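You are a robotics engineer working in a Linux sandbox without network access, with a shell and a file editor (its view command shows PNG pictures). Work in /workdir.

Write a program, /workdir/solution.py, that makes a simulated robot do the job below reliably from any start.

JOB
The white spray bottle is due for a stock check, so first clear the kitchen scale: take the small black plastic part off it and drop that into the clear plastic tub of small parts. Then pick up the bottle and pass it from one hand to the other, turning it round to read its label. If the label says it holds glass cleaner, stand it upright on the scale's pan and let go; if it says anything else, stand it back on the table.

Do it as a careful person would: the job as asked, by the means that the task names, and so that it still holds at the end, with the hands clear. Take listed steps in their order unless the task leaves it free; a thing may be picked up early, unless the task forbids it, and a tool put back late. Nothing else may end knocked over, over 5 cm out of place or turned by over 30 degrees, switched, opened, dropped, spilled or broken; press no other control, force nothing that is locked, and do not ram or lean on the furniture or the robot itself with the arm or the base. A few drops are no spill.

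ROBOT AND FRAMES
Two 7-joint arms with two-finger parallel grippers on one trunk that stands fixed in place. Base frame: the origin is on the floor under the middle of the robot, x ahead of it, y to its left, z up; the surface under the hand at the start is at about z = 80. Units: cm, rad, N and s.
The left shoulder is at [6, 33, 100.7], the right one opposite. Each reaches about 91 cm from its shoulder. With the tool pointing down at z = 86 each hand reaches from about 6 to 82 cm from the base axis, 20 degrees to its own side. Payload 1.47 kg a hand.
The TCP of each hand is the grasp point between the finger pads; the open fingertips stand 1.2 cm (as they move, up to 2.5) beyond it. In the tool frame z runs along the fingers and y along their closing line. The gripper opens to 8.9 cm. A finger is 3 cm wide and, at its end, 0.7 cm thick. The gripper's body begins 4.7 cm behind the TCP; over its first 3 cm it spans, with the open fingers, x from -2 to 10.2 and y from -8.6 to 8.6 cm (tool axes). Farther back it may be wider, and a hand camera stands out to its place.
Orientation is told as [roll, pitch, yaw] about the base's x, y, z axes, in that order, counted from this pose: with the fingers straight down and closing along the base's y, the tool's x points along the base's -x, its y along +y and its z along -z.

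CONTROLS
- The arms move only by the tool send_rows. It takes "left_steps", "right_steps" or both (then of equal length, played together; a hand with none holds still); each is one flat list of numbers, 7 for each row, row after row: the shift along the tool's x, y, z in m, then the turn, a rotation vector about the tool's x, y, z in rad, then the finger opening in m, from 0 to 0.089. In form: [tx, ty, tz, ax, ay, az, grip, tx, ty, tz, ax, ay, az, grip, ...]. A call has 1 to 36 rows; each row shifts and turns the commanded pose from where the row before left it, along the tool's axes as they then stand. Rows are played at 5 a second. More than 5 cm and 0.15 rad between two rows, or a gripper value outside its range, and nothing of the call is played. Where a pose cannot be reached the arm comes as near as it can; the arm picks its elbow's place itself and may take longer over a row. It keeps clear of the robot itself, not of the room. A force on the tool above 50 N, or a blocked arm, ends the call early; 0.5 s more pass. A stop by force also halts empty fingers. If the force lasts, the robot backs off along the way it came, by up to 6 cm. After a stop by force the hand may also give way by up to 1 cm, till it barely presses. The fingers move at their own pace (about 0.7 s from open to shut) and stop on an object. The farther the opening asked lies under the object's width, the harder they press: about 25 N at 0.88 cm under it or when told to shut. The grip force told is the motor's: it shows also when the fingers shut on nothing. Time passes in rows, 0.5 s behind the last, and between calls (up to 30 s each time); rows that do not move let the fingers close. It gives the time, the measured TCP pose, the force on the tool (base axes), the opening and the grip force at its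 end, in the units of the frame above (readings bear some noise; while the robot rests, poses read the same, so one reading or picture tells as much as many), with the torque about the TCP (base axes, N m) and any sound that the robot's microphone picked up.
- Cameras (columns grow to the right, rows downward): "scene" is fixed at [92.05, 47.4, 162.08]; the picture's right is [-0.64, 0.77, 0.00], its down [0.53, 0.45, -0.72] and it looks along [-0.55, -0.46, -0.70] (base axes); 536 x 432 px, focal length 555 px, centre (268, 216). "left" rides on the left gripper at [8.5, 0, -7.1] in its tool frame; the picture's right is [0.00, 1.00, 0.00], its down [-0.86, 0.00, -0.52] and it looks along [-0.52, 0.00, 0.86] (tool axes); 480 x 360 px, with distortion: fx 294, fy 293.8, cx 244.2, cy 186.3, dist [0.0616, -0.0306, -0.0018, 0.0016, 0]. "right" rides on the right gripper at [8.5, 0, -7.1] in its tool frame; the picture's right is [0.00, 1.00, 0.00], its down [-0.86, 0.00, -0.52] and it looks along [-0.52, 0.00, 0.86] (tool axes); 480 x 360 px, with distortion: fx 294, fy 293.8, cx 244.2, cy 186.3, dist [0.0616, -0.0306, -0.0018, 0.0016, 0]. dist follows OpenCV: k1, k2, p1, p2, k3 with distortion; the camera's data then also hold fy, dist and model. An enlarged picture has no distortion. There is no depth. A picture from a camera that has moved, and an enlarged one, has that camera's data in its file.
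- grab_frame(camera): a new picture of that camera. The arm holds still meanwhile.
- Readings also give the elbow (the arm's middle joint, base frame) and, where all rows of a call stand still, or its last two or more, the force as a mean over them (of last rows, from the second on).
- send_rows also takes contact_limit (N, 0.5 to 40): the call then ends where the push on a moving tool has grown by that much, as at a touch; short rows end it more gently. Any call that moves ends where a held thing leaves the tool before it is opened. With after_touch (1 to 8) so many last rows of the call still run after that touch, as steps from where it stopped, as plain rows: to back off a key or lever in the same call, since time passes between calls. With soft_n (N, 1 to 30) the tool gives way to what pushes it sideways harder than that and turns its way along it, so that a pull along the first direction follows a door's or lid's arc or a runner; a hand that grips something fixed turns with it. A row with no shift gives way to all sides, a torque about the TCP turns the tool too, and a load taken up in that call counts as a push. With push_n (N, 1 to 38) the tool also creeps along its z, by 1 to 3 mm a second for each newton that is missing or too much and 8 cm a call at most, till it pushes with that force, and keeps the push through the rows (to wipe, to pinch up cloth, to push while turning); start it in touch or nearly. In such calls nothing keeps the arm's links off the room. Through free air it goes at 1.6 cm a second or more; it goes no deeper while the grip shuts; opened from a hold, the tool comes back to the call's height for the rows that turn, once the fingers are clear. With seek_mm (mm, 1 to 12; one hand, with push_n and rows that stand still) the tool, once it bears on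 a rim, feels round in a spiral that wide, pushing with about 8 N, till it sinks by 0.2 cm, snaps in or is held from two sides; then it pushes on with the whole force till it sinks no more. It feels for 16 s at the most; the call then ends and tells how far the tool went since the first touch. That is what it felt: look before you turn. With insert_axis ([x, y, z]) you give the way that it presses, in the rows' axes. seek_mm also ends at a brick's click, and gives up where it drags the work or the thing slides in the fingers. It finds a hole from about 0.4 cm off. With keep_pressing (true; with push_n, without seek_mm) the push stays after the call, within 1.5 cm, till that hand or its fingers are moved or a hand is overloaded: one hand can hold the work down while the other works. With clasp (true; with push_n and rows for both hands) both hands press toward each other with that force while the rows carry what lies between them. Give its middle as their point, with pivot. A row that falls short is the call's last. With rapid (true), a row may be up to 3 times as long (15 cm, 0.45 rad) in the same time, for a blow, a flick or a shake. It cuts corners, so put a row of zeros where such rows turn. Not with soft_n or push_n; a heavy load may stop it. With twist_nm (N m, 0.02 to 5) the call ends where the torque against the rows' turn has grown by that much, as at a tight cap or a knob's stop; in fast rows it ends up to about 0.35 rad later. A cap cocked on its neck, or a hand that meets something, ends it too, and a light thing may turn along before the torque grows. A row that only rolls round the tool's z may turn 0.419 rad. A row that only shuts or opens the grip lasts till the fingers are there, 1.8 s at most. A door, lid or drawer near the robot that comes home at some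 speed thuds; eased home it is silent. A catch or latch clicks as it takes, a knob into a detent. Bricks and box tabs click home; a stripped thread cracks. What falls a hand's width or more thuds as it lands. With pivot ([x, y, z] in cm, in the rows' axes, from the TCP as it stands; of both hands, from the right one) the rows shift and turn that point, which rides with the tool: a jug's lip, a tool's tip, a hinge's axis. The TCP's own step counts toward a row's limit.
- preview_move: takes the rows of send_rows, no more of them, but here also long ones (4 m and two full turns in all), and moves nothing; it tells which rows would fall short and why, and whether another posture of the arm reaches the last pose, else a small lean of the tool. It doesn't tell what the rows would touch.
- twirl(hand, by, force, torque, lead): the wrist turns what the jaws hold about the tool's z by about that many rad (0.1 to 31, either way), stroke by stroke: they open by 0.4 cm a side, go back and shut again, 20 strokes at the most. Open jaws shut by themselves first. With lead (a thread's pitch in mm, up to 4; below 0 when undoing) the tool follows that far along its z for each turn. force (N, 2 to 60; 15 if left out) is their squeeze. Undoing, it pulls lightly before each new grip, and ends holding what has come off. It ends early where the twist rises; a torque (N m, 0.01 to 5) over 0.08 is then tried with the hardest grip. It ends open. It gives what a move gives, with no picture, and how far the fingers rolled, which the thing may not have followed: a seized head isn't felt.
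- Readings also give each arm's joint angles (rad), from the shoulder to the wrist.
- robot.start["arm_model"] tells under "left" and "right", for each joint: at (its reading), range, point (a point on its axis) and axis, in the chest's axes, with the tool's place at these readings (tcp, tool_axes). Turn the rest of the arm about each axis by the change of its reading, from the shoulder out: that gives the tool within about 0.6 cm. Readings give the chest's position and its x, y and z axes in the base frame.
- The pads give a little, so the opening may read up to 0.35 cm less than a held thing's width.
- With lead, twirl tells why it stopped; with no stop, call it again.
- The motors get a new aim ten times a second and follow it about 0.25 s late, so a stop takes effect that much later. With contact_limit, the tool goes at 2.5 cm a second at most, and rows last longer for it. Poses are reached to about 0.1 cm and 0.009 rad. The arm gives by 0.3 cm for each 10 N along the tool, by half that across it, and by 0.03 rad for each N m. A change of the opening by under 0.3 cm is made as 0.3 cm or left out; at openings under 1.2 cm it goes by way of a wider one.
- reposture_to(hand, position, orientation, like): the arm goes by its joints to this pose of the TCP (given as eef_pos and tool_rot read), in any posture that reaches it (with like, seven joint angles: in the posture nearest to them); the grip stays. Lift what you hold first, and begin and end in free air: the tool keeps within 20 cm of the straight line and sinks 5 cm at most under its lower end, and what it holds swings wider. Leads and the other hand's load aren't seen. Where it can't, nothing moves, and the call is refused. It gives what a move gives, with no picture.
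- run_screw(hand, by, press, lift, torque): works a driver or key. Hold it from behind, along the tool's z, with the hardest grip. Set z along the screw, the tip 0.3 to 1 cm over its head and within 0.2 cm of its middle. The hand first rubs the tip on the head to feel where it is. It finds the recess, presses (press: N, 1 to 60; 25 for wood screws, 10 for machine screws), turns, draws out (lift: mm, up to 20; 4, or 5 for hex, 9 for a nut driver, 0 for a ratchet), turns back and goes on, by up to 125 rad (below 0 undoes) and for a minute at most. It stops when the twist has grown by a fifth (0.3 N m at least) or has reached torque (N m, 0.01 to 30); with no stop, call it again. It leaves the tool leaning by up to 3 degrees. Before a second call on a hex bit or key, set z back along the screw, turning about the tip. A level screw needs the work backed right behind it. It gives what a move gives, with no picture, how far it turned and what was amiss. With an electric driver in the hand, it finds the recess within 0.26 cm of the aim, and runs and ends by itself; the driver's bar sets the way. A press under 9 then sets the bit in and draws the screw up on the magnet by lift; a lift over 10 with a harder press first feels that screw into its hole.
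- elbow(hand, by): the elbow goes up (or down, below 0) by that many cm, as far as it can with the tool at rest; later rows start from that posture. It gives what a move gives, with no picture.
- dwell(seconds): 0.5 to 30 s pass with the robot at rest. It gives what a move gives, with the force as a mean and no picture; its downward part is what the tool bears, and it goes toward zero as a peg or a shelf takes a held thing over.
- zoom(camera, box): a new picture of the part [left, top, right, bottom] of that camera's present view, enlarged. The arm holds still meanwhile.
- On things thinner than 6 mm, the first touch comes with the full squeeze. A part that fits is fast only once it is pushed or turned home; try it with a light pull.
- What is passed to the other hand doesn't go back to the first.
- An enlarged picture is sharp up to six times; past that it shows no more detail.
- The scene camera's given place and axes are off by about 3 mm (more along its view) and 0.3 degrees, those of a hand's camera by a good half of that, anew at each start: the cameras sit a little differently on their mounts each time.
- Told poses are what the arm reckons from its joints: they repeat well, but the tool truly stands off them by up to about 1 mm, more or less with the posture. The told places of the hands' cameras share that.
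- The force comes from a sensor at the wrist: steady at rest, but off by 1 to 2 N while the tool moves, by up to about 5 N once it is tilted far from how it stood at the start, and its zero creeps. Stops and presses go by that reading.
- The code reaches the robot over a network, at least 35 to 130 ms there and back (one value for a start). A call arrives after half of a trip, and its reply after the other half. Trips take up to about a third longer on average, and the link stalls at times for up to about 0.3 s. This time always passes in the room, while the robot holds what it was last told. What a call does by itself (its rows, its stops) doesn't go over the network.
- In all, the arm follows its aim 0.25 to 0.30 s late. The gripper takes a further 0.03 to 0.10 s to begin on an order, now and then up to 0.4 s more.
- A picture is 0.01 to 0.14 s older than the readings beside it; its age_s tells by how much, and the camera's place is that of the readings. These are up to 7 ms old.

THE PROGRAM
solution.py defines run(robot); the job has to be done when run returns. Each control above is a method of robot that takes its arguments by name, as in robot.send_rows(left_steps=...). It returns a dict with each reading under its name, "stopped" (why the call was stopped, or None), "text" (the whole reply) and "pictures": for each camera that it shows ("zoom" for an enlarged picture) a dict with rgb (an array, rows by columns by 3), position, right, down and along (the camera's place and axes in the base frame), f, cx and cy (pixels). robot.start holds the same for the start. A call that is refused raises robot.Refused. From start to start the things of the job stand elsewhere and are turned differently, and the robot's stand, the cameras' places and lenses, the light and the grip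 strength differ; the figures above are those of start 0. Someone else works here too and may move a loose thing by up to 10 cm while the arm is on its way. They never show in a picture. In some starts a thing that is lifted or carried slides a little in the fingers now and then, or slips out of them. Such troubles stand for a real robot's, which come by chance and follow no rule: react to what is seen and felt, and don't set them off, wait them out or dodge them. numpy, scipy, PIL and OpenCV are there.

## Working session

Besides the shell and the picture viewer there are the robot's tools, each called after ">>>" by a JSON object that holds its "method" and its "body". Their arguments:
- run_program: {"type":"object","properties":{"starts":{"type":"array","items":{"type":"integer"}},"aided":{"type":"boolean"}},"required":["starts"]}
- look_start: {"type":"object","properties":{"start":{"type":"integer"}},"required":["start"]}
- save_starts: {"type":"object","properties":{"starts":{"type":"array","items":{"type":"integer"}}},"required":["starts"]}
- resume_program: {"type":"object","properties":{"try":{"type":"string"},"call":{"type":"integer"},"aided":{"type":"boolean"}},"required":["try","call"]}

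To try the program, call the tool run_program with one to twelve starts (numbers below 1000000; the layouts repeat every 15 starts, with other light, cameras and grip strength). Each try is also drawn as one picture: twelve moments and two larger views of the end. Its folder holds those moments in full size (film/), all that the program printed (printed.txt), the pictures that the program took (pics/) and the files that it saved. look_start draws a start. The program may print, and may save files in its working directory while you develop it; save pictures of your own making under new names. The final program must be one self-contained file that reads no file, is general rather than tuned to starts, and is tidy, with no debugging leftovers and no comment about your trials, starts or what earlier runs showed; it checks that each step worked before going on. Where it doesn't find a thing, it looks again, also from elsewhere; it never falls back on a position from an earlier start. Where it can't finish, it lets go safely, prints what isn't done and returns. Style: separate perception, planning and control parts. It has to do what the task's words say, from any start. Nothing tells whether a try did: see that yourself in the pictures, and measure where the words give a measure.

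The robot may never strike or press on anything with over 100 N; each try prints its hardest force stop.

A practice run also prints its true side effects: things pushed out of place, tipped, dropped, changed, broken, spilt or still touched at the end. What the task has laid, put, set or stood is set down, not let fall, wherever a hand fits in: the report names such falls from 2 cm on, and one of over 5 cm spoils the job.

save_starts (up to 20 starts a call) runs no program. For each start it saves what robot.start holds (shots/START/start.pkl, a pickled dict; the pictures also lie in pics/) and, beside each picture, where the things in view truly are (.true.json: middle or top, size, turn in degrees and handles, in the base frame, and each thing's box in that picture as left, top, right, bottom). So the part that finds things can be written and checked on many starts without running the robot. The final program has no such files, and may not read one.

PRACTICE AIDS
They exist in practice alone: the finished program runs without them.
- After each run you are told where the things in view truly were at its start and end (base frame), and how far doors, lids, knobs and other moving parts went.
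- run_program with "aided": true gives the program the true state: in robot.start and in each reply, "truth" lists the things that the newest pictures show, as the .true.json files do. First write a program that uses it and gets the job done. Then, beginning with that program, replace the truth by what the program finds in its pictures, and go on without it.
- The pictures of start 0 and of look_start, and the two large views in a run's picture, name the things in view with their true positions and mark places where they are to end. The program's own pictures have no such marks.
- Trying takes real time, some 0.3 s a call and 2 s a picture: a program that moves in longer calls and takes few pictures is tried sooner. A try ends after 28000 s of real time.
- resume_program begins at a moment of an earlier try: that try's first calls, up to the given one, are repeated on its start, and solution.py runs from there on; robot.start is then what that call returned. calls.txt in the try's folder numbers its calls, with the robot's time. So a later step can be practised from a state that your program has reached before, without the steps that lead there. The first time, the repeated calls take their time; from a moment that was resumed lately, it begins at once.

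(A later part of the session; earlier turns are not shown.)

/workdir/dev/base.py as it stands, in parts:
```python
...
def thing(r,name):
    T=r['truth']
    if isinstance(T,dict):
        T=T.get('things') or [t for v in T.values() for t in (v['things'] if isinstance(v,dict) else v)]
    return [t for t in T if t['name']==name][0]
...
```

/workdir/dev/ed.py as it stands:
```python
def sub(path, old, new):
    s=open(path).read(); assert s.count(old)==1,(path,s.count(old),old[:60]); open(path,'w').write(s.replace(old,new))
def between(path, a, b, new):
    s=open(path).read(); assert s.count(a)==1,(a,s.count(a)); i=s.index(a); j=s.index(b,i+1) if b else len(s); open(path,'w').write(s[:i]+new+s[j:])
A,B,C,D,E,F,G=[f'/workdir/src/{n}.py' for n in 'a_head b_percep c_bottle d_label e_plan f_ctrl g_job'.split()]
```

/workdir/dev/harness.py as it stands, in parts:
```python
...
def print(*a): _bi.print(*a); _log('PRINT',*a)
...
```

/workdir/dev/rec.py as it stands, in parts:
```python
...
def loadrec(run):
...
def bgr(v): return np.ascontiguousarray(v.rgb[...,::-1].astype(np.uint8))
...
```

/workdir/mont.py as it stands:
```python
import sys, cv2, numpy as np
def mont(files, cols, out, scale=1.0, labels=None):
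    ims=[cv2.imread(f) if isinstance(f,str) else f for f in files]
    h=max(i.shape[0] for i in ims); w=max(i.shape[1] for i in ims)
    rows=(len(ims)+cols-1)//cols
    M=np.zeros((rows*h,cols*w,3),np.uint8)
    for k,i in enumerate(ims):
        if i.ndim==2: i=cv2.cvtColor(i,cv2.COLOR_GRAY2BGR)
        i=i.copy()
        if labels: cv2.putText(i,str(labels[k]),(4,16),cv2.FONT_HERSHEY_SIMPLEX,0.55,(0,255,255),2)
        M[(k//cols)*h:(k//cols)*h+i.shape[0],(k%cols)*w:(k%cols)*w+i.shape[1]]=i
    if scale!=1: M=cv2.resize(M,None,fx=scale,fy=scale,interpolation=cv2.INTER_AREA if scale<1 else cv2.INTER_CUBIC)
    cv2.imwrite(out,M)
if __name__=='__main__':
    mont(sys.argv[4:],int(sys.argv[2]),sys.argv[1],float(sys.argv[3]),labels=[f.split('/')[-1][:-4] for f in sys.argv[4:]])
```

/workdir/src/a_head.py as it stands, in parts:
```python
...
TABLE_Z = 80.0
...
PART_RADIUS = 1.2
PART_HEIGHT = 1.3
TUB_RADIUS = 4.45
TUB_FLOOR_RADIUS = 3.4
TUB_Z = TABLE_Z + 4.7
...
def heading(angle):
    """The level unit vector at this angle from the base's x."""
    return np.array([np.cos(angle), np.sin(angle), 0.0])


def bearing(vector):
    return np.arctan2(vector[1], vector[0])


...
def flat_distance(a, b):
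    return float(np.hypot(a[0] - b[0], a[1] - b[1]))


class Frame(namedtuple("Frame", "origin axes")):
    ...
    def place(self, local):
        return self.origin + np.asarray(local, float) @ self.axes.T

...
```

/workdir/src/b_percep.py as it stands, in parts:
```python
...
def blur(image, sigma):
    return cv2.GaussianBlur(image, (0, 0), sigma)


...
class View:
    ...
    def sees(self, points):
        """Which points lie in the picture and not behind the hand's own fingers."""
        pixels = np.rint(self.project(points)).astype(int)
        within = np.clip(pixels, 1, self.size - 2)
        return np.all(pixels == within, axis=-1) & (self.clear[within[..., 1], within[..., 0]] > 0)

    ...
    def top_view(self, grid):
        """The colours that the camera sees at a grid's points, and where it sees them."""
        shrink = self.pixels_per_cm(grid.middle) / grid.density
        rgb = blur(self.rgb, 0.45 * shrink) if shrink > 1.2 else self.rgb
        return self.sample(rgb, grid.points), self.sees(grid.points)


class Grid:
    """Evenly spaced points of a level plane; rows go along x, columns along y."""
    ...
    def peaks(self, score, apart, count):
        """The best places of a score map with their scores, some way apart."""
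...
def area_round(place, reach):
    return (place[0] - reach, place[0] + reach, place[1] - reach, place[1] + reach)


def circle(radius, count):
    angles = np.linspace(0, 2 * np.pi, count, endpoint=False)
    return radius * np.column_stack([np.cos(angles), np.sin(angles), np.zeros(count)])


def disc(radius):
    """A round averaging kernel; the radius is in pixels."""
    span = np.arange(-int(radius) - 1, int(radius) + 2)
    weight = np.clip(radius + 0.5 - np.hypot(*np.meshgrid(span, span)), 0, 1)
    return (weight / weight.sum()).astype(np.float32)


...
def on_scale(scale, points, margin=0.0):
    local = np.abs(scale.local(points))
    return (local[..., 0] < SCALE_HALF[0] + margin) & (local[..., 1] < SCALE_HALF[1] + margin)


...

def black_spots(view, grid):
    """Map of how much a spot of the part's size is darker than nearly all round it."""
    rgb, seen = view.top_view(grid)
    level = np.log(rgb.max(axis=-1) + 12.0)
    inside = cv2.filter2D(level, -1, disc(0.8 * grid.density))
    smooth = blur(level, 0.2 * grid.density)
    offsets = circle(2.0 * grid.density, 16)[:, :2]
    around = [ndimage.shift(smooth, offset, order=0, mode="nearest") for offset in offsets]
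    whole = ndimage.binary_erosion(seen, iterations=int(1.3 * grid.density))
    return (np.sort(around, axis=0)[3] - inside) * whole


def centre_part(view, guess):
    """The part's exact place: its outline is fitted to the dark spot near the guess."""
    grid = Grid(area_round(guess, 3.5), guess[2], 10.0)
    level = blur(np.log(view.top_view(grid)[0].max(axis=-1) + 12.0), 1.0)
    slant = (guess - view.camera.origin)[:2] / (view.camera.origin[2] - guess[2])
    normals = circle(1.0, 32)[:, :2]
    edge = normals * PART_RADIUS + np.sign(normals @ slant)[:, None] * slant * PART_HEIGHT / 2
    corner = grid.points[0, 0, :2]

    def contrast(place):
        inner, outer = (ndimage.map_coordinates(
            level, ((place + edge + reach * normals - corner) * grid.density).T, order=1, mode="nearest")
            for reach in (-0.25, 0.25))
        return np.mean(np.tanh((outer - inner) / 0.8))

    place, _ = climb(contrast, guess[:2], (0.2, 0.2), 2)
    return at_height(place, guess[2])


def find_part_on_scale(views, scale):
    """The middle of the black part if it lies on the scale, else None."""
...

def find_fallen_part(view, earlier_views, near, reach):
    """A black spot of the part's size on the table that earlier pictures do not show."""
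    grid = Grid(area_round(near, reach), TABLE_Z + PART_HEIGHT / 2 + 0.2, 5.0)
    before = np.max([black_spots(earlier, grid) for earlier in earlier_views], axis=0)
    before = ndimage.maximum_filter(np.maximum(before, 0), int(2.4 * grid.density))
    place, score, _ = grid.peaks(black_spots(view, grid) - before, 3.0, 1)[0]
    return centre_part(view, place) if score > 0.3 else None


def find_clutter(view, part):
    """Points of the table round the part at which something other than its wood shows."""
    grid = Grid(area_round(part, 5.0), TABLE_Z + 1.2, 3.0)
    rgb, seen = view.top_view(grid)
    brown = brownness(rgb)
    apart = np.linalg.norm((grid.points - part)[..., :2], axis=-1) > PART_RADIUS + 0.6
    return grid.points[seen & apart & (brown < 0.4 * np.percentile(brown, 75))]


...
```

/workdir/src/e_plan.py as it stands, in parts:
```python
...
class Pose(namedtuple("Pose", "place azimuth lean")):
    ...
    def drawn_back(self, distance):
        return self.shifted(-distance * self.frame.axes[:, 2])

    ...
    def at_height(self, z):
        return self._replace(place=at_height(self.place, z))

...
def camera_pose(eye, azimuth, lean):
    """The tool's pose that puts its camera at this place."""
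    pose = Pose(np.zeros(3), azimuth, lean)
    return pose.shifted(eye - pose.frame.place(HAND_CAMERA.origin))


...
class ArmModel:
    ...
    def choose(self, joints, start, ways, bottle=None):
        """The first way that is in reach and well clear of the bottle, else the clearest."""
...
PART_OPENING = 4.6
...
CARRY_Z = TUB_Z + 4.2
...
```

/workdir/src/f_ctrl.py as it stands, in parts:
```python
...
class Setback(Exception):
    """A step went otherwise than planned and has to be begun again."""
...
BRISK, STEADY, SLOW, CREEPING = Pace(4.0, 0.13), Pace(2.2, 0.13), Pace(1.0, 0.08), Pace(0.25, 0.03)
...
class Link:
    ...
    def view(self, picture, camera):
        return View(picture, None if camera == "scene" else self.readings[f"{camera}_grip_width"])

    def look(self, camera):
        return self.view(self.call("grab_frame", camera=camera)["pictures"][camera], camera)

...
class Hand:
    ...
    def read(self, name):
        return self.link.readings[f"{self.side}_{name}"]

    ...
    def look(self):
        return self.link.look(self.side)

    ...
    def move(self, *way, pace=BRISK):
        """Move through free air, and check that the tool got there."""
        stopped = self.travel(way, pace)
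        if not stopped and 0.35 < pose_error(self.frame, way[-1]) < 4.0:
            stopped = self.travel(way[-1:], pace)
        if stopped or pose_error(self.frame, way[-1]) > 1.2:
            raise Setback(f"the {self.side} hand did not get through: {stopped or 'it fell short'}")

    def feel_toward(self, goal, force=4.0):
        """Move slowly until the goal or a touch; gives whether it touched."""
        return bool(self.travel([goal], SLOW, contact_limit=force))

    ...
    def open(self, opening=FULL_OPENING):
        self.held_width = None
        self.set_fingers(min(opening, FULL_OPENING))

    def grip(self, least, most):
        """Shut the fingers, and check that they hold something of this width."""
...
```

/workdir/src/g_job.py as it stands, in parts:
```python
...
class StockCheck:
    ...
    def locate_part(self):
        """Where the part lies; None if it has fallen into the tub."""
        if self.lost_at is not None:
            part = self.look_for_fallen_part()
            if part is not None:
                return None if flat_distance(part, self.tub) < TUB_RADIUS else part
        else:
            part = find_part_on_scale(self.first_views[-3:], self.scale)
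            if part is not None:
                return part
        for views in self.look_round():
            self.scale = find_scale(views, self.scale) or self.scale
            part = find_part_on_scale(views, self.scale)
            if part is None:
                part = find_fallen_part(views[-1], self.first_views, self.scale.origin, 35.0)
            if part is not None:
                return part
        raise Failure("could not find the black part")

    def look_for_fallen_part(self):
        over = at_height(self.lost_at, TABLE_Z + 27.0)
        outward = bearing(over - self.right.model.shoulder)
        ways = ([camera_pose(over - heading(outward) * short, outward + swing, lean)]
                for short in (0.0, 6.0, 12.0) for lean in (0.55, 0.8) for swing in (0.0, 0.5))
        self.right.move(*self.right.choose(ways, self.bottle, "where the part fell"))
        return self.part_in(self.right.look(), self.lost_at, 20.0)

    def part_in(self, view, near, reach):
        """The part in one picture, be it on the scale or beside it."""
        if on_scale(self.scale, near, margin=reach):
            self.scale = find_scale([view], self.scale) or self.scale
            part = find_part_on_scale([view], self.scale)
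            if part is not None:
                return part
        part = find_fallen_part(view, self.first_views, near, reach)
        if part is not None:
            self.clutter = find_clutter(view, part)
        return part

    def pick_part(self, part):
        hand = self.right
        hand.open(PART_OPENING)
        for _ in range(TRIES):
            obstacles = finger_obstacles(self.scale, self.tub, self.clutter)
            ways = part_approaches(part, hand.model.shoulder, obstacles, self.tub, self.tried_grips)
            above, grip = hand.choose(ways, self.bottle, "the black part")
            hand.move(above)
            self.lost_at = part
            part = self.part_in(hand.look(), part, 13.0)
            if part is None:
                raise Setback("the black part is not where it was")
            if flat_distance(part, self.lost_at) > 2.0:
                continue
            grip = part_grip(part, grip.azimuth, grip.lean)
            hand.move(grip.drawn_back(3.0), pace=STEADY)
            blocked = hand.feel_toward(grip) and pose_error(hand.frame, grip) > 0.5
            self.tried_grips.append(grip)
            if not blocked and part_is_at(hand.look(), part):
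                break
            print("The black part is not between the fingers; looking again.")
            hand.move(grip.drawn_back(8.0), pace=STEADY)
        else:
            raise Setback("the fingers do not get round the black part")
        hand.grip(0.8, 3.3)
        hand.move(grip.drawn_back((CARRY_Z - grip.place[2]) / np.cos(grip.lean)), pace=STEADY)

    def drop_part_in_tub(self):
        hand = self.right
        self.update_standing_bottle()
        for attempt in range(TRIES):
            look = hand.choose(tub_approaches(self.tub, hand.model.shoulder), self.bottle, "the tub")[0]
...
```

```bash
cd /workdir && cat > dev/e1.py <<'E'
exec(open('dev/ed.py').read())
between(B,'def find_fallen_part(','def find_clutter(','''def find_fallen_part(views, earlier_views, near, reach):
    """A black spot of the part's size on the table, at a place that earlier pictures show without one."""
    grid = Grid(area_round(near, reach), TABLE_Z + PART_HEIGHT / 2 + 0.2, 5.0)
    span = int(2 * PART_RADIUS * grid.density)
    known = np.any([ndimage.minimum_filter(earlier.sees(grid.points), 2 * span) for earlier in earlier_views], axis=0)
    before = np.max([black_spots(earlier, grid) for earlier in earlier_views], axis=0)
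    before = ndimage.maximum_filter(np.maximum(before, 0), span)
    gains = np.array([np.maximum(black_spots(view, grid) - before, 0) * known for view in views])
    place, score, (i, j) = grid.peaks(gains.sum(axis=0), 3.0, 1)[0]
    return centre_part(views[int(np.argmax(gains[:, i, j]))], place) if score > 0.3 else None


''')
sub(G,'find_fallen_part(views[-1], self.first_views, self.scale.origin, 35.0)','find_fallen_part(views, self.first_views, (self.scale.origin + self.tub) / 2, 30.0)')
sub(G,'find_fallen_part(view, self.first_views, near, reach)','find_fallen_part([view], self.first_views, near, reach)')
sub(G,'''        over = at_height(self.lost_at, TABLE_Z + 27.0)
        outward = bearing(over - self.right.model.shoulder)
        ways = ([camera_pose(over - heading(outward) * short, outward + swing, lean)]
                for short in (0.0, 6.0, 12.0) for lean in (0.55, 0.8) for swing in (0.0, 0.5))
        self.right.move(*self.right.choose(ways, self.bottle, "where the part fell"))
        return self.part_in(self.right.look(), self.lost_at, 20.0)
''','''        hand, over = self.right, at_height(self.lost_at, TABLE_Z + 32.0)
        outward = bearing(over - hand.model.shoulder)
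        ways = ([camera_pose(over - heading(outward) * short, outward + swing, lean)]
                for short in (4.0, 10.0, 16.0) for lean in (0.55, 0.8) for swing in (0.0, 0.5))
        hand.move(*hand.choose(ways, self.bottle, "where the part fell"))
        hand.open()
        return self.part_in(hand.look(), self.lost_at, 18.0)
''')
sub(G,'''            hand.move(grip.drawn_back(3.0), pace=STEADY)
            blocked =''','''            hand.move(grip.drawn_back(3.0), pace=STEADY)
            unloaded = hand.read("force")[2]
            blocked =''')
sub(G,'''        hand.move(grip.drawn_back((CARRY_Z - grip.place[2]) / np.cos(grip.lean)), pace=STEADY)
''','''        hand.move(grip.drawn_back((CARRY_Z - grip.place[2]) / np.cos(grip.lean)), pace=STEADY)
        if unloaded - hand.read("force")[2] > PART_MOST_WEIGHT:
            hand.feel_toward(grip)
            hand.open(PART_OPENING)
            raise Setback("what the right hand took is too heavy to be the black part")
''')
sub(A,'PART_HEIGHT = 1.3\n','PART_HEIGHT = 1.3\nPART_MOST_WEIGHT = 1.5\n')
E
python dev/e1.py && cat > dev/t6.py <<'E'
exec(open('dev/rec.py').read())
import os
for run in sorted(os.listdir('runs')):
    if not os.path.exists(f'runs/{run}/rec.pkl') or run<'023': continue
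    V,R=loadrec(run)
    for n,a,k,t in R:
        if n=='find_fallen_part':
            v=a[0] if isinstance(a[0],list) else [a[0]]
            print(run,find_fallen_part(v,*a[1:]),t.get('swivel housing',{}).get('centre'))
V,R=loadrec('025_start79')
print(find_fallen_part([V[11]],V[1:4],np.array([60,-6,80.]),30))
E
python dev/t6.py
```

```text
023_start76 [83.88 -8.77 80.85] [69.9, -2.3, 80.8]
023_start77 None [56.1, -15.6, 82.9]
023_start77 [69.63 -1.2  80.85] [69.5, -1.3, 81.1]
023_start77 [68.93 -1.6  80.85] [69.5, -1.3, 81.1]
023_start77 [68.13 -1.4  80.85] [69.5, -1.3, 81.1]
023_start77 [69.43 -1.6  80.85] [69.5, -1.3, 81.1]
023_start77 [69.08 -1.6  80.85] [69.5, -1.3, 81.1]
023_start77 [68.13 -1.45 80.85] [69.5, -1.3, 81.1]
023_start77 [69.58 -1.1  80.85] [69.5, -1.3, 81.1]
023_start77 [68.93 -1.6  80.85] [69.5, -1.3, 81.1]
023_start77 [68.13 -1.4  80.85] [69.5, -1.3, 81.1]
023_start77 [68.23 -1.3  80.85] [69.5, -1.3, 81.1]
023_start77 [68.23 -1.3  80.85] [69.5, -1.3, 81.1]
023_start77 [68.23 -1.35 80.85] [69.5, -1.3, 81.1]
023_start77 [69.53 -1.2  80.85] [69.5, -1.3, 81.1]
023_start77 [68.98 -1.55 80.85] [69.5, -1.3, 81.1]
023_start77 [68.13 -1.4  80.85] [69.5, -1.3, 81.1]
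023_start77 [69.43 -1.6  80.85] [69.5, -1.3, 81.1]
023_start77 [69.03 -1.6  80.85] [69.5, -1.3, 81.1]
023_start77 [68.13 -1.45 80.85] [69.5, -1.3, 81.1]
023_start78 [55.55 -1.72 80.85] [55.1, -1.6, 80.8]
023_start78 [55.5  -1.72 80.85] [55.1, -1.6, 80.8]
023_start78 [55.5  -1.62 80.85] [55.1, -1.6, 80.8]
023_start78 [55.5  -1.67 80.85] [55.1, -1.5, 80.8]
023_start78 [55.5  -1.62 80.85] [55.1, -1.5, 80.8]
023_start78 [55.5  -1.62 80.85] [55.1, -1.5, 80.8]
023_start78 [55.55 -1.57 80.85] [55.1, -1.5, 80.8]
023_start78 [55.55 -1.57 80.85] [55.1, -1.5, 80.8]
023_start78 [55.5  -1.57 80.85] [55.1, -1.5, 80.8]
023_start78 [55.5  -1.62 80.85] [55.1, -1.5, 80.8]
023_start78 [55.5  -1.57 80.85] [55.1, -1.5, 80.8]
023_start78 [55.55 -1.57 80.85] [55.1, -1.5, 80.8]
023_start78 [55.55 -1.57 80.85] [55.1, -1.5, 80.8]
023_start78 [55.5  -1.57 80.85] [55.1, -1.5, 80.8]
023_start78 [55.5  -1.62 80.85] [55.1, -1.5, 80.8]
023_start78 [55.5  -1.57 80.85] [55.1, -1.5, 80.8]
023_start78 [55.5  -1.62 80.85] [55.1, -1.5, 80.8]
023_start78 [55.5  -1.62 80.85] [55.1, -1.5, 80.8]
023_start78 [55.55 -1.57 80.85] [55.1, -1.5, 80.8]
023_start78 [55.5  -1.62 80.85] [55.1, -1.5, 80.8]
023_start78 [55.55 -1.57 80.85] [55.1, -1.5, 80.8]
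023_start78 [55.5  -1.52 80.85] [55.1, -1.5, 80.8]
023_start78 [55.5  -1.57 80.85] [55.1, -1.5, 80.8]
023_start78 [55.5  -1.57 80.85] [55.1, -1.5, 80.8]
023_start79 [63.93 -1.16 80.85] [63.0, -0.4, 81.0]
023_start79 [62.68 -1.51 80.85] [63.0, -0.4, 81.0]
023_start80 [75.41 -2.75 80.85] [75.6, -2.6, 81.1]
025_start76 [66.24  3.57 80.85] [65.8, 3.8, 81.1]
025_start76 [66.09  4.02 80.85] [65.8, 3.8, 81.1]
025_start77 [68.31 -2.18 80.85] [68.4, -2.8, 81.2]
025_start77 [68.31 -2.28 80.85] [68.4, -2.8, 81.2]
025_start78 [57.64 -0.31 80.85] [57.6, -0.2, 81.1]
025_start78 [57.49 -0.31 80.85] [57.6, -0.2, 81.1]
025_start79 None [60.3, -12.0, 81.8]
025_start79 None [60.3, -12.0, 81.8]
025_start79 [97.62 -3.61 80.85] [60.3, -12.0, 81.8]
025_start79 [97.92 -3.56 80.85] [60.3, -12.0, 81.8]
025_start80 [68.9  -3.71 80.85] [68.7, -3.3, 81.2]
025_start80 [68.85 -3.71 80.85] [68.7, -3.3, 81.2]
025_start81 [ 74.69 -10.95  80.85] [74.9, -11.2, 81.1]
025_start81 [ 74.74 -11.1   80.85] [74.9, -11.2, 81.1]
[69.95 -9.5  80.85]
```

```bash
cd /workdir && cat > dev/t7.py <<'E'
exec(open('dev/rec.py').read())
import os
def black_spots2(view, grid):
    rgb, seen = view.top_view(grid)
    level = np.log(rgb.max(axis=-1) + 12.0)
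    inside = cv2.filter2D(level, -1, disc(0.8 * grid.density))
    smooth = np.where(seen, blur(level, 0.3 * grid.density), level.max())
    rays = [[ndimage.shift(smooth, r*d, order=0, mode="nearest") for r in (2.0,2.7,3.4)] for d in circle(grid.density, 16)[:, :2]]
    whole = ndimage.binary_erosion(seen, iterations=int(1.3 * grid.density))
    return (np.max(rays,axis=1).min(axis=0) - inside) * whole
ims=[]
last=None
for run in sorted(os.listdir('runs')):
    if not os.path.exists(f'runs/{run}/rec.pkl') or run<'023': continue
    V,R=loadrec(run); c=0
    for n,a,k,t in R:
        if n=='find_fallen_part':
            c+=1
            if c>3: continue
            v=a[0]; grid=Grid(area_round(a[2],a[3]),TABLE_Z+0.85,5.0)
            tr=np.array(t['swivel housing']['centre'])
            m1,m2=black_spots(v,grid),black_spots2(v,grid)
            m=np.minimum(m1,m2+0.1)
            near=np.linalg.norm(grid.points[...,:2]-tr[:2],axis=-1)<1.3
            print(run,'true',np.round([m1[near].max(),m2[near].max()],2) if near.any() else None,'others',[(np.round(p[:2],0).tolist(),round(float(m1[i]),2),round(float(m2[i]),2)) for p,s,i in grid.peaks(m1*(np.linalg.norm(grid.points[...,:2]-tr[:2],axis=-1)>2.5),3,3)])
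            if run=='023_start76': ims+= [cv2.resize(bgr(x),(480,360)) for x in [v]+a[1]]
cv2.imwrite('view/a.png',np.vstack([np.hstack(ims[:2]),np.hstack(ims[2:4])]))
E
python dev/t7.py
```

```text
023_start76 true [0.   0.15] others [([75.0, 5.0], 0.43, 0.41), ([84.0, -9.0], 0.43, -0.02), ([83.0, -5.0], 0.42, -0.04)]
023_start77 true [0.   0.65] others [([39.0, -20.0], 0.43, 0.35), ([50.0, -19.0], 0.4, -0.07), ([53.0, -19.0], 0.29, 0.08)]
023_start77 true [0.88 0.89] others [([75.0, 0.0], 0.49, 0.48), ([59.0, -10.0], 0.42, 0.6), ([85.0, -8.0], 0.4, -0.05)]
023_start77 true [0.62 0.61] others [([59.0, -7.0], 0.6, 0.05), ([75.0, 0.0], 0.59, 0.64), ([65.0, -6.0], 0.33, 0.36)]
023_start78 true [1.08 1.06] others [([70.0, 5.0], 0.45, 0.44), ([54.0, -5.0], 0.44, 0.05), ([81.0, -1.0], 0.43, -0.01)]
023_start78 true [0.95 1.  ] others [([54.0, -7.0], 0.26, -0.01), ([59.0, -11.0], 0.26, 0.27), ([61.0, -7.0], 0.26, 0.04)]
023_start78 true [0.96 1.  ] others [([54.0, -5.0], 0.28, -0.21), ([48.0, 8.0], 0.27, 0.12), ([61.0, -7.0], 0.27, 0.06)]
023_start79 true [0.51 0.53] others [([75.0, -0.0], 0.52, 0.51), ([60.0, -10.0], 0.44, 0.53), ([85.0, -9.0], 0.42, -0.04)]
023_start79 true [0.71 0.79] others [([59.0, -8.0], 0.61, 0.4), ([52.0, 8.0], 0.43, 0.15), ([53.0, -6.0], 0.35, 0.12)]
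023_start80 true [1.03 1.09] others [([94.0, -10.0], 0.46, -0.03), ([80.0, -0.0], 0.45, 0.43), ([90.0, -8.0], 0.42, -0.08)]
025_start76 true [0.49 0.47] others [([83.0, -5.0], 0.45, -0.0), ([84.0, -9.0], 0.42, 0.11), ([75.0, 5.0], 0.41, 0.39)]
025_start76 true [0.99 1.01] others [([75.0, 5.0], 0.82, 0.88), ([56.0, -1.0], 0.47, -0.28), ([59.0, -2.0], 0.47, 0.14)]
025_start77 true [0.51 0.6 ] others [([75.0, 0.0], 0.45, 0.45), ([85.0, -8.0], 0.41, -0.01), ([82.0, -9.0], 0.4, -0.09)]
025_start77 true [0.65 0.7 ] others [([75.0, 0.0], 0.53, 0.53), ([59.0, -8.0], 0.4, -0.12), ([72.0, 6.0], 0.17, 0.21)]
025_start78 true [0.69 0.71] others [([70.0, 5.0], 0.53, 0.49), ([80.0, -3.0], 0.43, -0.04), ([54.0, -6.0], 0.43, 0.54)]
025_start78 true [0.82 0.79] others [([69.0, 5.0], 0.31, 0.03), ([59.0, -11.0], 0.27, -0.04), ([47.0, 7.0], 0.23, 0.26)]
025_start79 true [-0.  0.] others [([75.0, -0.0], 0.52, 0.51), ([85.0, -9.0], 0.43, -0.04), ([83.0, 2.0], 0.4, 0.16)]
025_start79 true None others [([90.0, -9.0], 0.91, 0.24), ([90.0, -20.0], 0.78, -0.06), ([93.0, -19.0], 0.58, 0.65)]
025_start79 true None others [([90.0, -9.0], 0.75, 0.19), ([90.0, -19.0], 0.71, 0.27), ([98.0, -3.0], 0.66, 0.11)]
025_start80 true [0.5 0.5] others [([80.0, -0.0], 0.48, 0.48), ([94.0, -10.0], 0.45, -0.16), ([87.0, -10.0], 0.42, -0.03)]
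025_start80 true [0.61 0.51] others [([80.0, -1.0], 0.73, 0.74), ([58.0, -7.0], 0.43, -0.07), ([64.0, -15.0], 0.38, -0.12)]
025_start81 true [0.99 1.07] others [([75.0, 0.0], 0.61, 0.58), ([85.0, -8.0], 0.43, -0.03), ([84.0, -14.0], 0.38, -0.09)]
025_start81 true [0.96 1.04] others [([79.0, -17.0], 0.95, 0.59), ([84.0, -20.0], 0.5, 0.14), ([82.0, -10.0], 0.46, 0.51)]
```

View /workdir/view/a.png

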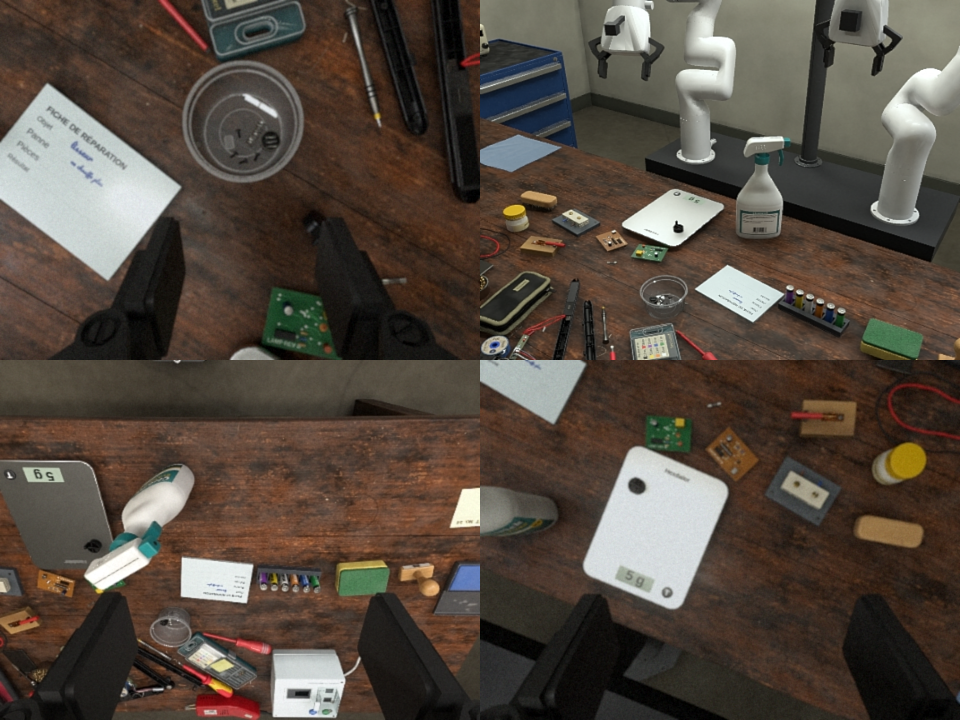

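```bash
cd /workdir && cat > dev/e1.py <<'E'
exec(open('dev/ed.py').read())
between(B,'def black_spots(','def centre_part(','''def black_spots(view, grid, detached=False):
    """Map of how much a spot of the part's size is darker than nearly all round it. A detached
    spot has something lighter near it in every direction, unlike the end of a long black thing."""
    rgb, seen = view.top_view(grid)
    level = np.log(rgb.max(axis=-1) + 12.0)
    inside = cv2.filter2D(level, -1, disc(0.8 * grid.density))
    smooth = np.where(seen, blur(level, 0.25 * grid.density), level.max())
    around = [np.max([ndimage.shift(smooth, reach * direction, order=0, mode="nearest")
                      for reach in ((2.0, 2.7, 3.4) if detached else (2.0,))], axis=0)
              for direction in circle(grid.density, 16)[:, :2]]
    whole = ndimage.binary_erosion(seen, iterations=int(1.3 * grid.density))
    return (np.sort(around, axis=0)[0 if detached else 3] - inside) * whole


''')
sub(B,'''    known = np.any([ndimage.minimum_filter(earlier.sees(grid.points), 2 * span) for earlier in earlier_views], axis=0)
''','''    known = ndimage.minimum_filter(np.any([earlier.sees(grid.points) for earlier in earlier_views], axis=0), span)
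''')
sub(B,'''    gains = np.array([np.maximum(black_spots(view, grid) - before, 0) * known for view in views])
''','''    gains = np.array([np.maximum(black_spots(view, grid, detached=True) - before, 0) * known for view in views])
''')
E
python dev/e1.py && cat > dev/t6.py <<'E'
exec(open('dev/rec.py').read())
import os
errs=[]
for run in sorted(os.listdir('runs')):
    if not os.path.exists(f'runs/{run}/rec.pkl'): continue
    try: V,R=loadrec(run)
    except Exception as e: continue
    c=0
    for n,a,k,t in R:
        tr=t.get('swivel housing',{}).get('centre')
        if n=='find_fallen_part' and run>='023':
            c+=1
            if c>4: continue
            v=a[0] if isinstance(a[0],list) else [a[0]]
            print(run,find_fallen_part(v,*a[1:]),tr)
        if n=='find_part_on_scale' and tr is not None:
            r=find_part_on_scale(*a)
            if on_scale(a[1],np.array(tr)) and tr[2]>82:
                e=99 if r is None else flat_distance(r,tr)
                errs.append(e)
                if e>0.7: print('  ON',run,r,tr,len(a[0]))
            elif r is not None: print('  FALSE',run,r,tr)
print(len(errs),np.median(errs))
E
python dev/t6.py
```

```text
  ON 010_start1 [51.8  -5.7  82.45] [53.0, -5.0, 82.9] 1
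  ON 011_start12 None [53.9, -25.1, 82.9] 1
  ON 011_start12 [ 53.15 -25.7   82.45] [53.9, -25.1, 82.9] 1
  ON 011_start13 [51.8  -8.85 82.45] [53.2, -8.0, 82.9] 1
  ON 011_start13 [51.85 -8.85 82.45] [53.2, -8.0, 82.9] 1
  ON 011_start13 [51.8  -8.85 82.45] [53.2, -8.0, 82.9] 1
  ON 011_start13 [51.8  -8.85 82.45] [53.2, -8.0, 82.9] 1
  ON 011_start13 [51.85 -8.8  82.45] [53.2, -8.0, 82.9] 1
  ON 011_start14 [ 42.95 -13.95  82.45] [43.8, -12.7, 82.9] 1
  ON 013_start62 [ 49.05 -21.6   82.45] [49.0, -20.9, 82.9] 3
  ON 013_start63 None [47.4, -10.8, 82.9] 1
  ON 013_start65 [ 52.85 -13.65  82.45] [52.4, -14.2, 82.9] 3
  ON 020_start67 [ 40.85 -14.25  82.45] [40.0, -14.1, 82.9] 3
  ON 020_start69 [ 54.25 -25.3   82.45] [54.7, -24.4, 82.9] 3
  ON 020_start74 [ 43.5  -13.4   82.45] [43.8, -12.7, 82.9] 3
023_start76 None [69.9, -2.3, 80.8]
023_start77 [ 56.15 -15.05  80.85] [56.1, -15.6, 82.9]
023_start77 [69.63 -1.2  80.85] [69.5, -1.3, 81.1]
023_start77 [68.93 -1.6  80.85] [69.5, -1.3, 81.1]
023_start77 [69.23 -1.6  80.85] [69.5, -1.3, 81.1]
023_start78 [55.55 -1.72 80.85] [55.1, -1.6, 80.8]
023_start78 [55.5  -1.72 80.85] [55.1, -1.6, 80.8]
023_start78 [55.55 -1.62 80.85] [55.1, -1.6, 80.8]
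023_start78 [55.5  -1.62 80.85] [55.1, -1.5, 80.8]
023_start79 [63.98 -1.21 80.85] [63.0, -0.4, 81.0]
023_start79 [62.68 -1.51 80.85] [63.0, -0.4, 81.0]
023_start80 [75.41 -2.75 80.85] [75.6, -2.6, 81.1]
025_start76 [66.24  3.57 80.85] [65.8, 3.8, 81.1]
025_start76 [66.09  4.02 80.85] [65.8, 3.8, 81.1]
025_start77 [67.71 -2.83 80.85] [68.4, -2.8, 81.2]
025_start77 [67.71 -2.93 80.85] [68.4, -2.8, 81.2]
025_start78 [57.59 -0.26 80.85] [57.6, -0.2, 81.1]
025_start78 [57.49 -0.31 80.85] [57.6, -0.2, 81.1]
025_start79 [82.57  2.94 80.85] [60.3, -12.0, 81.8]
025_start79 None [60.3, -12.0, 81.8]
025_start79 None [60.3, -12.0, 81.8]
025_start79 None [60.3, -12.0, 81.8]
025_start80 [68.9  -3.71 80.85] [68.7, -3.3, 81.2]
025_start80 [68.85 -3.71 80.85] [68.7, -3.3, 81.2]
025_start81 [ 74.69 -10.95  80.85] [74.9, -11.2, 81.1]
025_start81 [ 74.74 -11.1   80.85] [74.9, -11.2, 81.1]
152 0.249999999999919
```

```bash
cd /workdir && cat > dev/t8.py <<'E'
exec(open('dev/rec.py').read())
new=black_spots
def old(view, grid):
    rgb, seen = view.top_view(grid)
    level = np.log(rgb.max(axis=-1) + 12.0)
    inside = cv2.filter2D(level, -1, disc(0.8 * grid.density))
    smooth = blur(level, 0.2 * grid.density)
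    offsets = circle(2.0 * grid.density, 16)[:, :2]
    around = [ndimage.shift(smooth, offset, order=0, mode="nearest") for offset in offsets]
    whole = ndimage.binary_erosion(seen, iterations=int(1.3 * grid.density))
    return (np.sort(around, axis=0)[3] - inside) * whole
ims=[]
for run in '010_start1 011_start12 011_start13 011_start14 013_start63'.split():
    V,R=loadrec(run)
    for n,a,k,t in R:
        if n=='find_part_on_scale':
            tr=t.get('swivel housing',{}).get('centre')
            black_spots=old; r0=find_part_on_scale(*a); black_spots=new; r1=find_part_on_scale(*a)
            print(run,r0,r1,tr,len(a[0]))
            if len(a[0])==1 and (r1 is None or flat_distance(r1,tr)>0.7) and not any(x[0]==run for x in ims): ims.append((run,cv2.resize(bgr(a[0][0]),(480,360))))
ims=[x[1] for x in ims]; ims+= [ims[0]*0]*(6-len(ims))
cv2.imwrite('view/a.png',np.vstack([np.hstack(ims[:3]),np.hstack(ims[3:6])]))
E
python dev/t8.py
```

```text
010_start1 [52.85 -5.1  82.45] [52.85 -5.1  82.45] [53.0, -5.0, 82.9] 3
010_start1 [53.   -5.1  82.45] [53.   -5.1  82.45] [53.0, -5.0, 82.9] 1
010_start1 [51.8  -5.7  82.45] [51.8  -5.7  82.45] [53.0, -5.0, 82.9] 1
011_start12 [ 54.3  -19.8   82.45] [ 54.3  -19.8   82.45] [54.3, -19.6, 82.9] 3
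011_start12 [ 54.4  -19.75  82.45] [ 54.4  -19.75  82.45] [54.3, -19.6, 82.9] 1
011_start12 None None [53.9, -25.1, 82.9] 1
011_start12 [ 53.15 -25.7   82.45] [ 53.15 -25.7   82.45] [53.9, -25.1, 82.9] 1
011_start12 [ 54.   -25.35  82.45] [ 54.   -25.35  82.45] [53.9, -25.1, 82.9] 1
011_start12 [ 54.15 -25.35  82.45] [ 54.15 -25.35  82.45] [53.9, -25.1, 82.9] 1
011_start13 [53.2  -8.4  82.45] [53.2  -8.4  82.45] [53.2, -8.0, 82.9] 3
011_start13 [53.15 -8.15 82.45] [53.15 -8.15 82.45] [53.2, -8.0, 82.9] 1
011_start13 [51.8  -8.85 82.45] [51.8  -8.85 82.45] [53.2, -8.0, 82.9] 1
011_start13 [52.9  -8.25 82.45] [52.9  -8.25 82.45] [53.2, -8.0, 82.9] 1
011_start13 [51.85 -8.85 82.45] [51.85 -8.85 82.45] [53.2, -8.0, 82.9] 1
011_start13 [52.9  -8.25 82.45] [52.9  -8.25 82.45] [53.2, -8.0, 82.9] 1
011_start13 [51.8  -8.85 82.45] [51.8  -8.85 82.45] [53.2, -8.0, 82.9] 1
011_start13 [53.15 -8.2  82.45] [53.15 -8.2  82.45] [53.2, -8.0, 82.9] 1
011_start13 [51.8  -8.85 82.45] [51.8  -8.85 82.45] [53.2, -8.0, 82.9] 1
011_start13 [52.9  -8.25 82.45] [52.9  -8.25 82.45] [53.2, -8.0, 82.9] 1
011_start13 [51.8  -8.8  82.45] [51.85 -8.8  82.45] [53.2, -8.0, 82.9] 1
011_start13 [53.05 -8.15 82.45] [53.05 -8.15 82.45] [53.2, -8.0, 82.9] 1
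011_start13 [53.2  -8.2  82.45] [53.2  -8.2  82.45] [53.2, -8.0, 82.9] 1
011_start13 [53.25 -8.15 82.45] [53.25 -8.15 82.45] [53.2, -8.0, 82.9] 1
011_start14 [ 43.9  -12.55  82.45] [ 43.9  -12.55  82.45] [43.8, -12.7, 82.9] 3
011_start14 [ 44.15 -12.9   82.45] [ 44.15 -12.9   82.45] [43.8, -12.7, 82.9] 1
011_start14 [ 42.95 -13.95  82.45] [ 42.95 -13.95  82.45] [43.8, -12.7, 82.9] 1
013_start63 [ 39.6  -13.9   82.45] [ 39.6  -13.9   82.45] [39.7, -13.6, 82.9] 3
013_start63 [ 39.75 -13.75  82.45] [ 39.75 -13.75  82.45] [39.7, -13.6, 82.9] 1
013_start63 None None [47.4, -10.8, 82.9] 1
013_start63 [ 47.25 -11.05  82.45] [ 47.25 -11.05  82.45] [47.4, -10.8, 82.9] 1
013_start63 [ 47.4  -11.    82.45] [ 47.4  -11.    82.45] [47.4, -10.8, 82.9] 1
013_start63 [ 48.9  -10.2   82.45] [ 48.9  -10.2   82.45] [49.0, -10.1, 83.0] 1
013_start63 [48.75 -9.95 82.45] [48.75 -9.95 82.45] [49.0, -10.1, 83.0] 1
```

View /workdir/view/a.png

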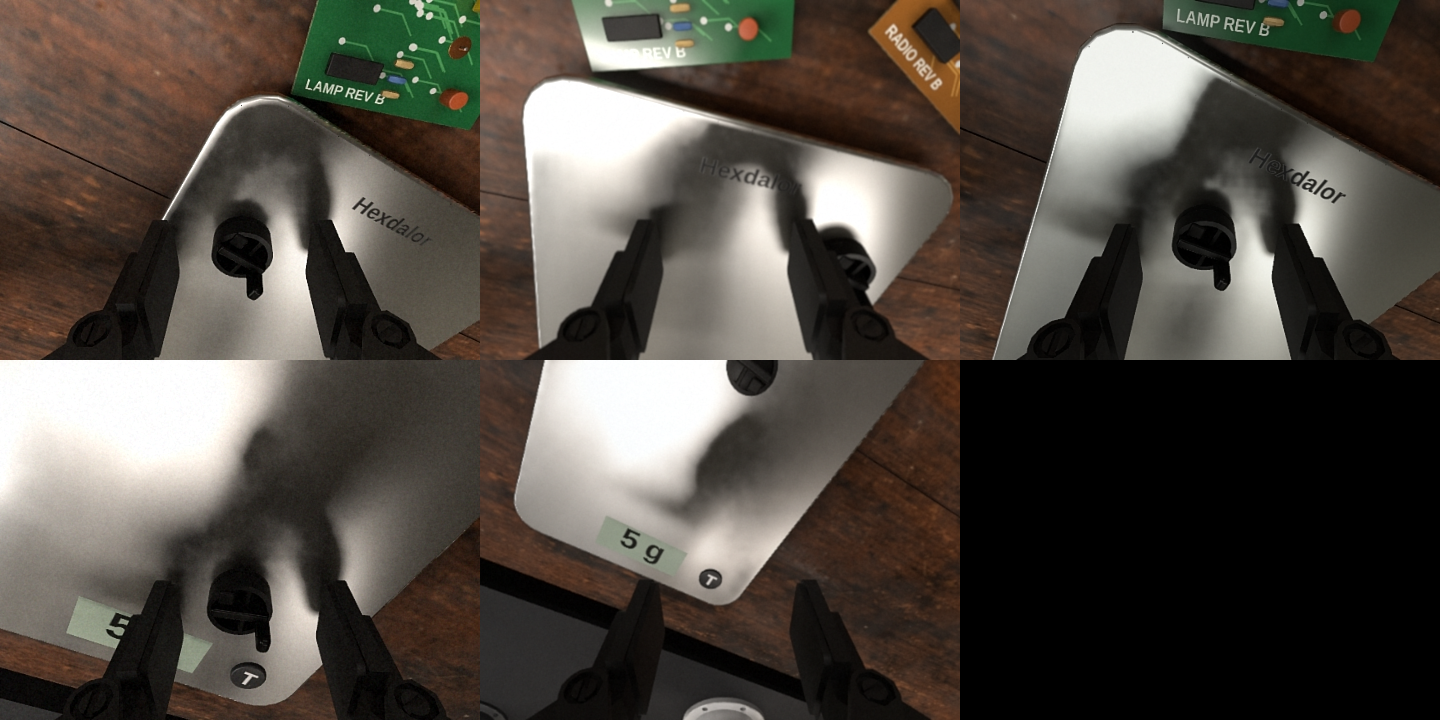

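```bash
cd /workdir && ./build.sh harness hook_pdrop
```

```text
2056 solution.py
```

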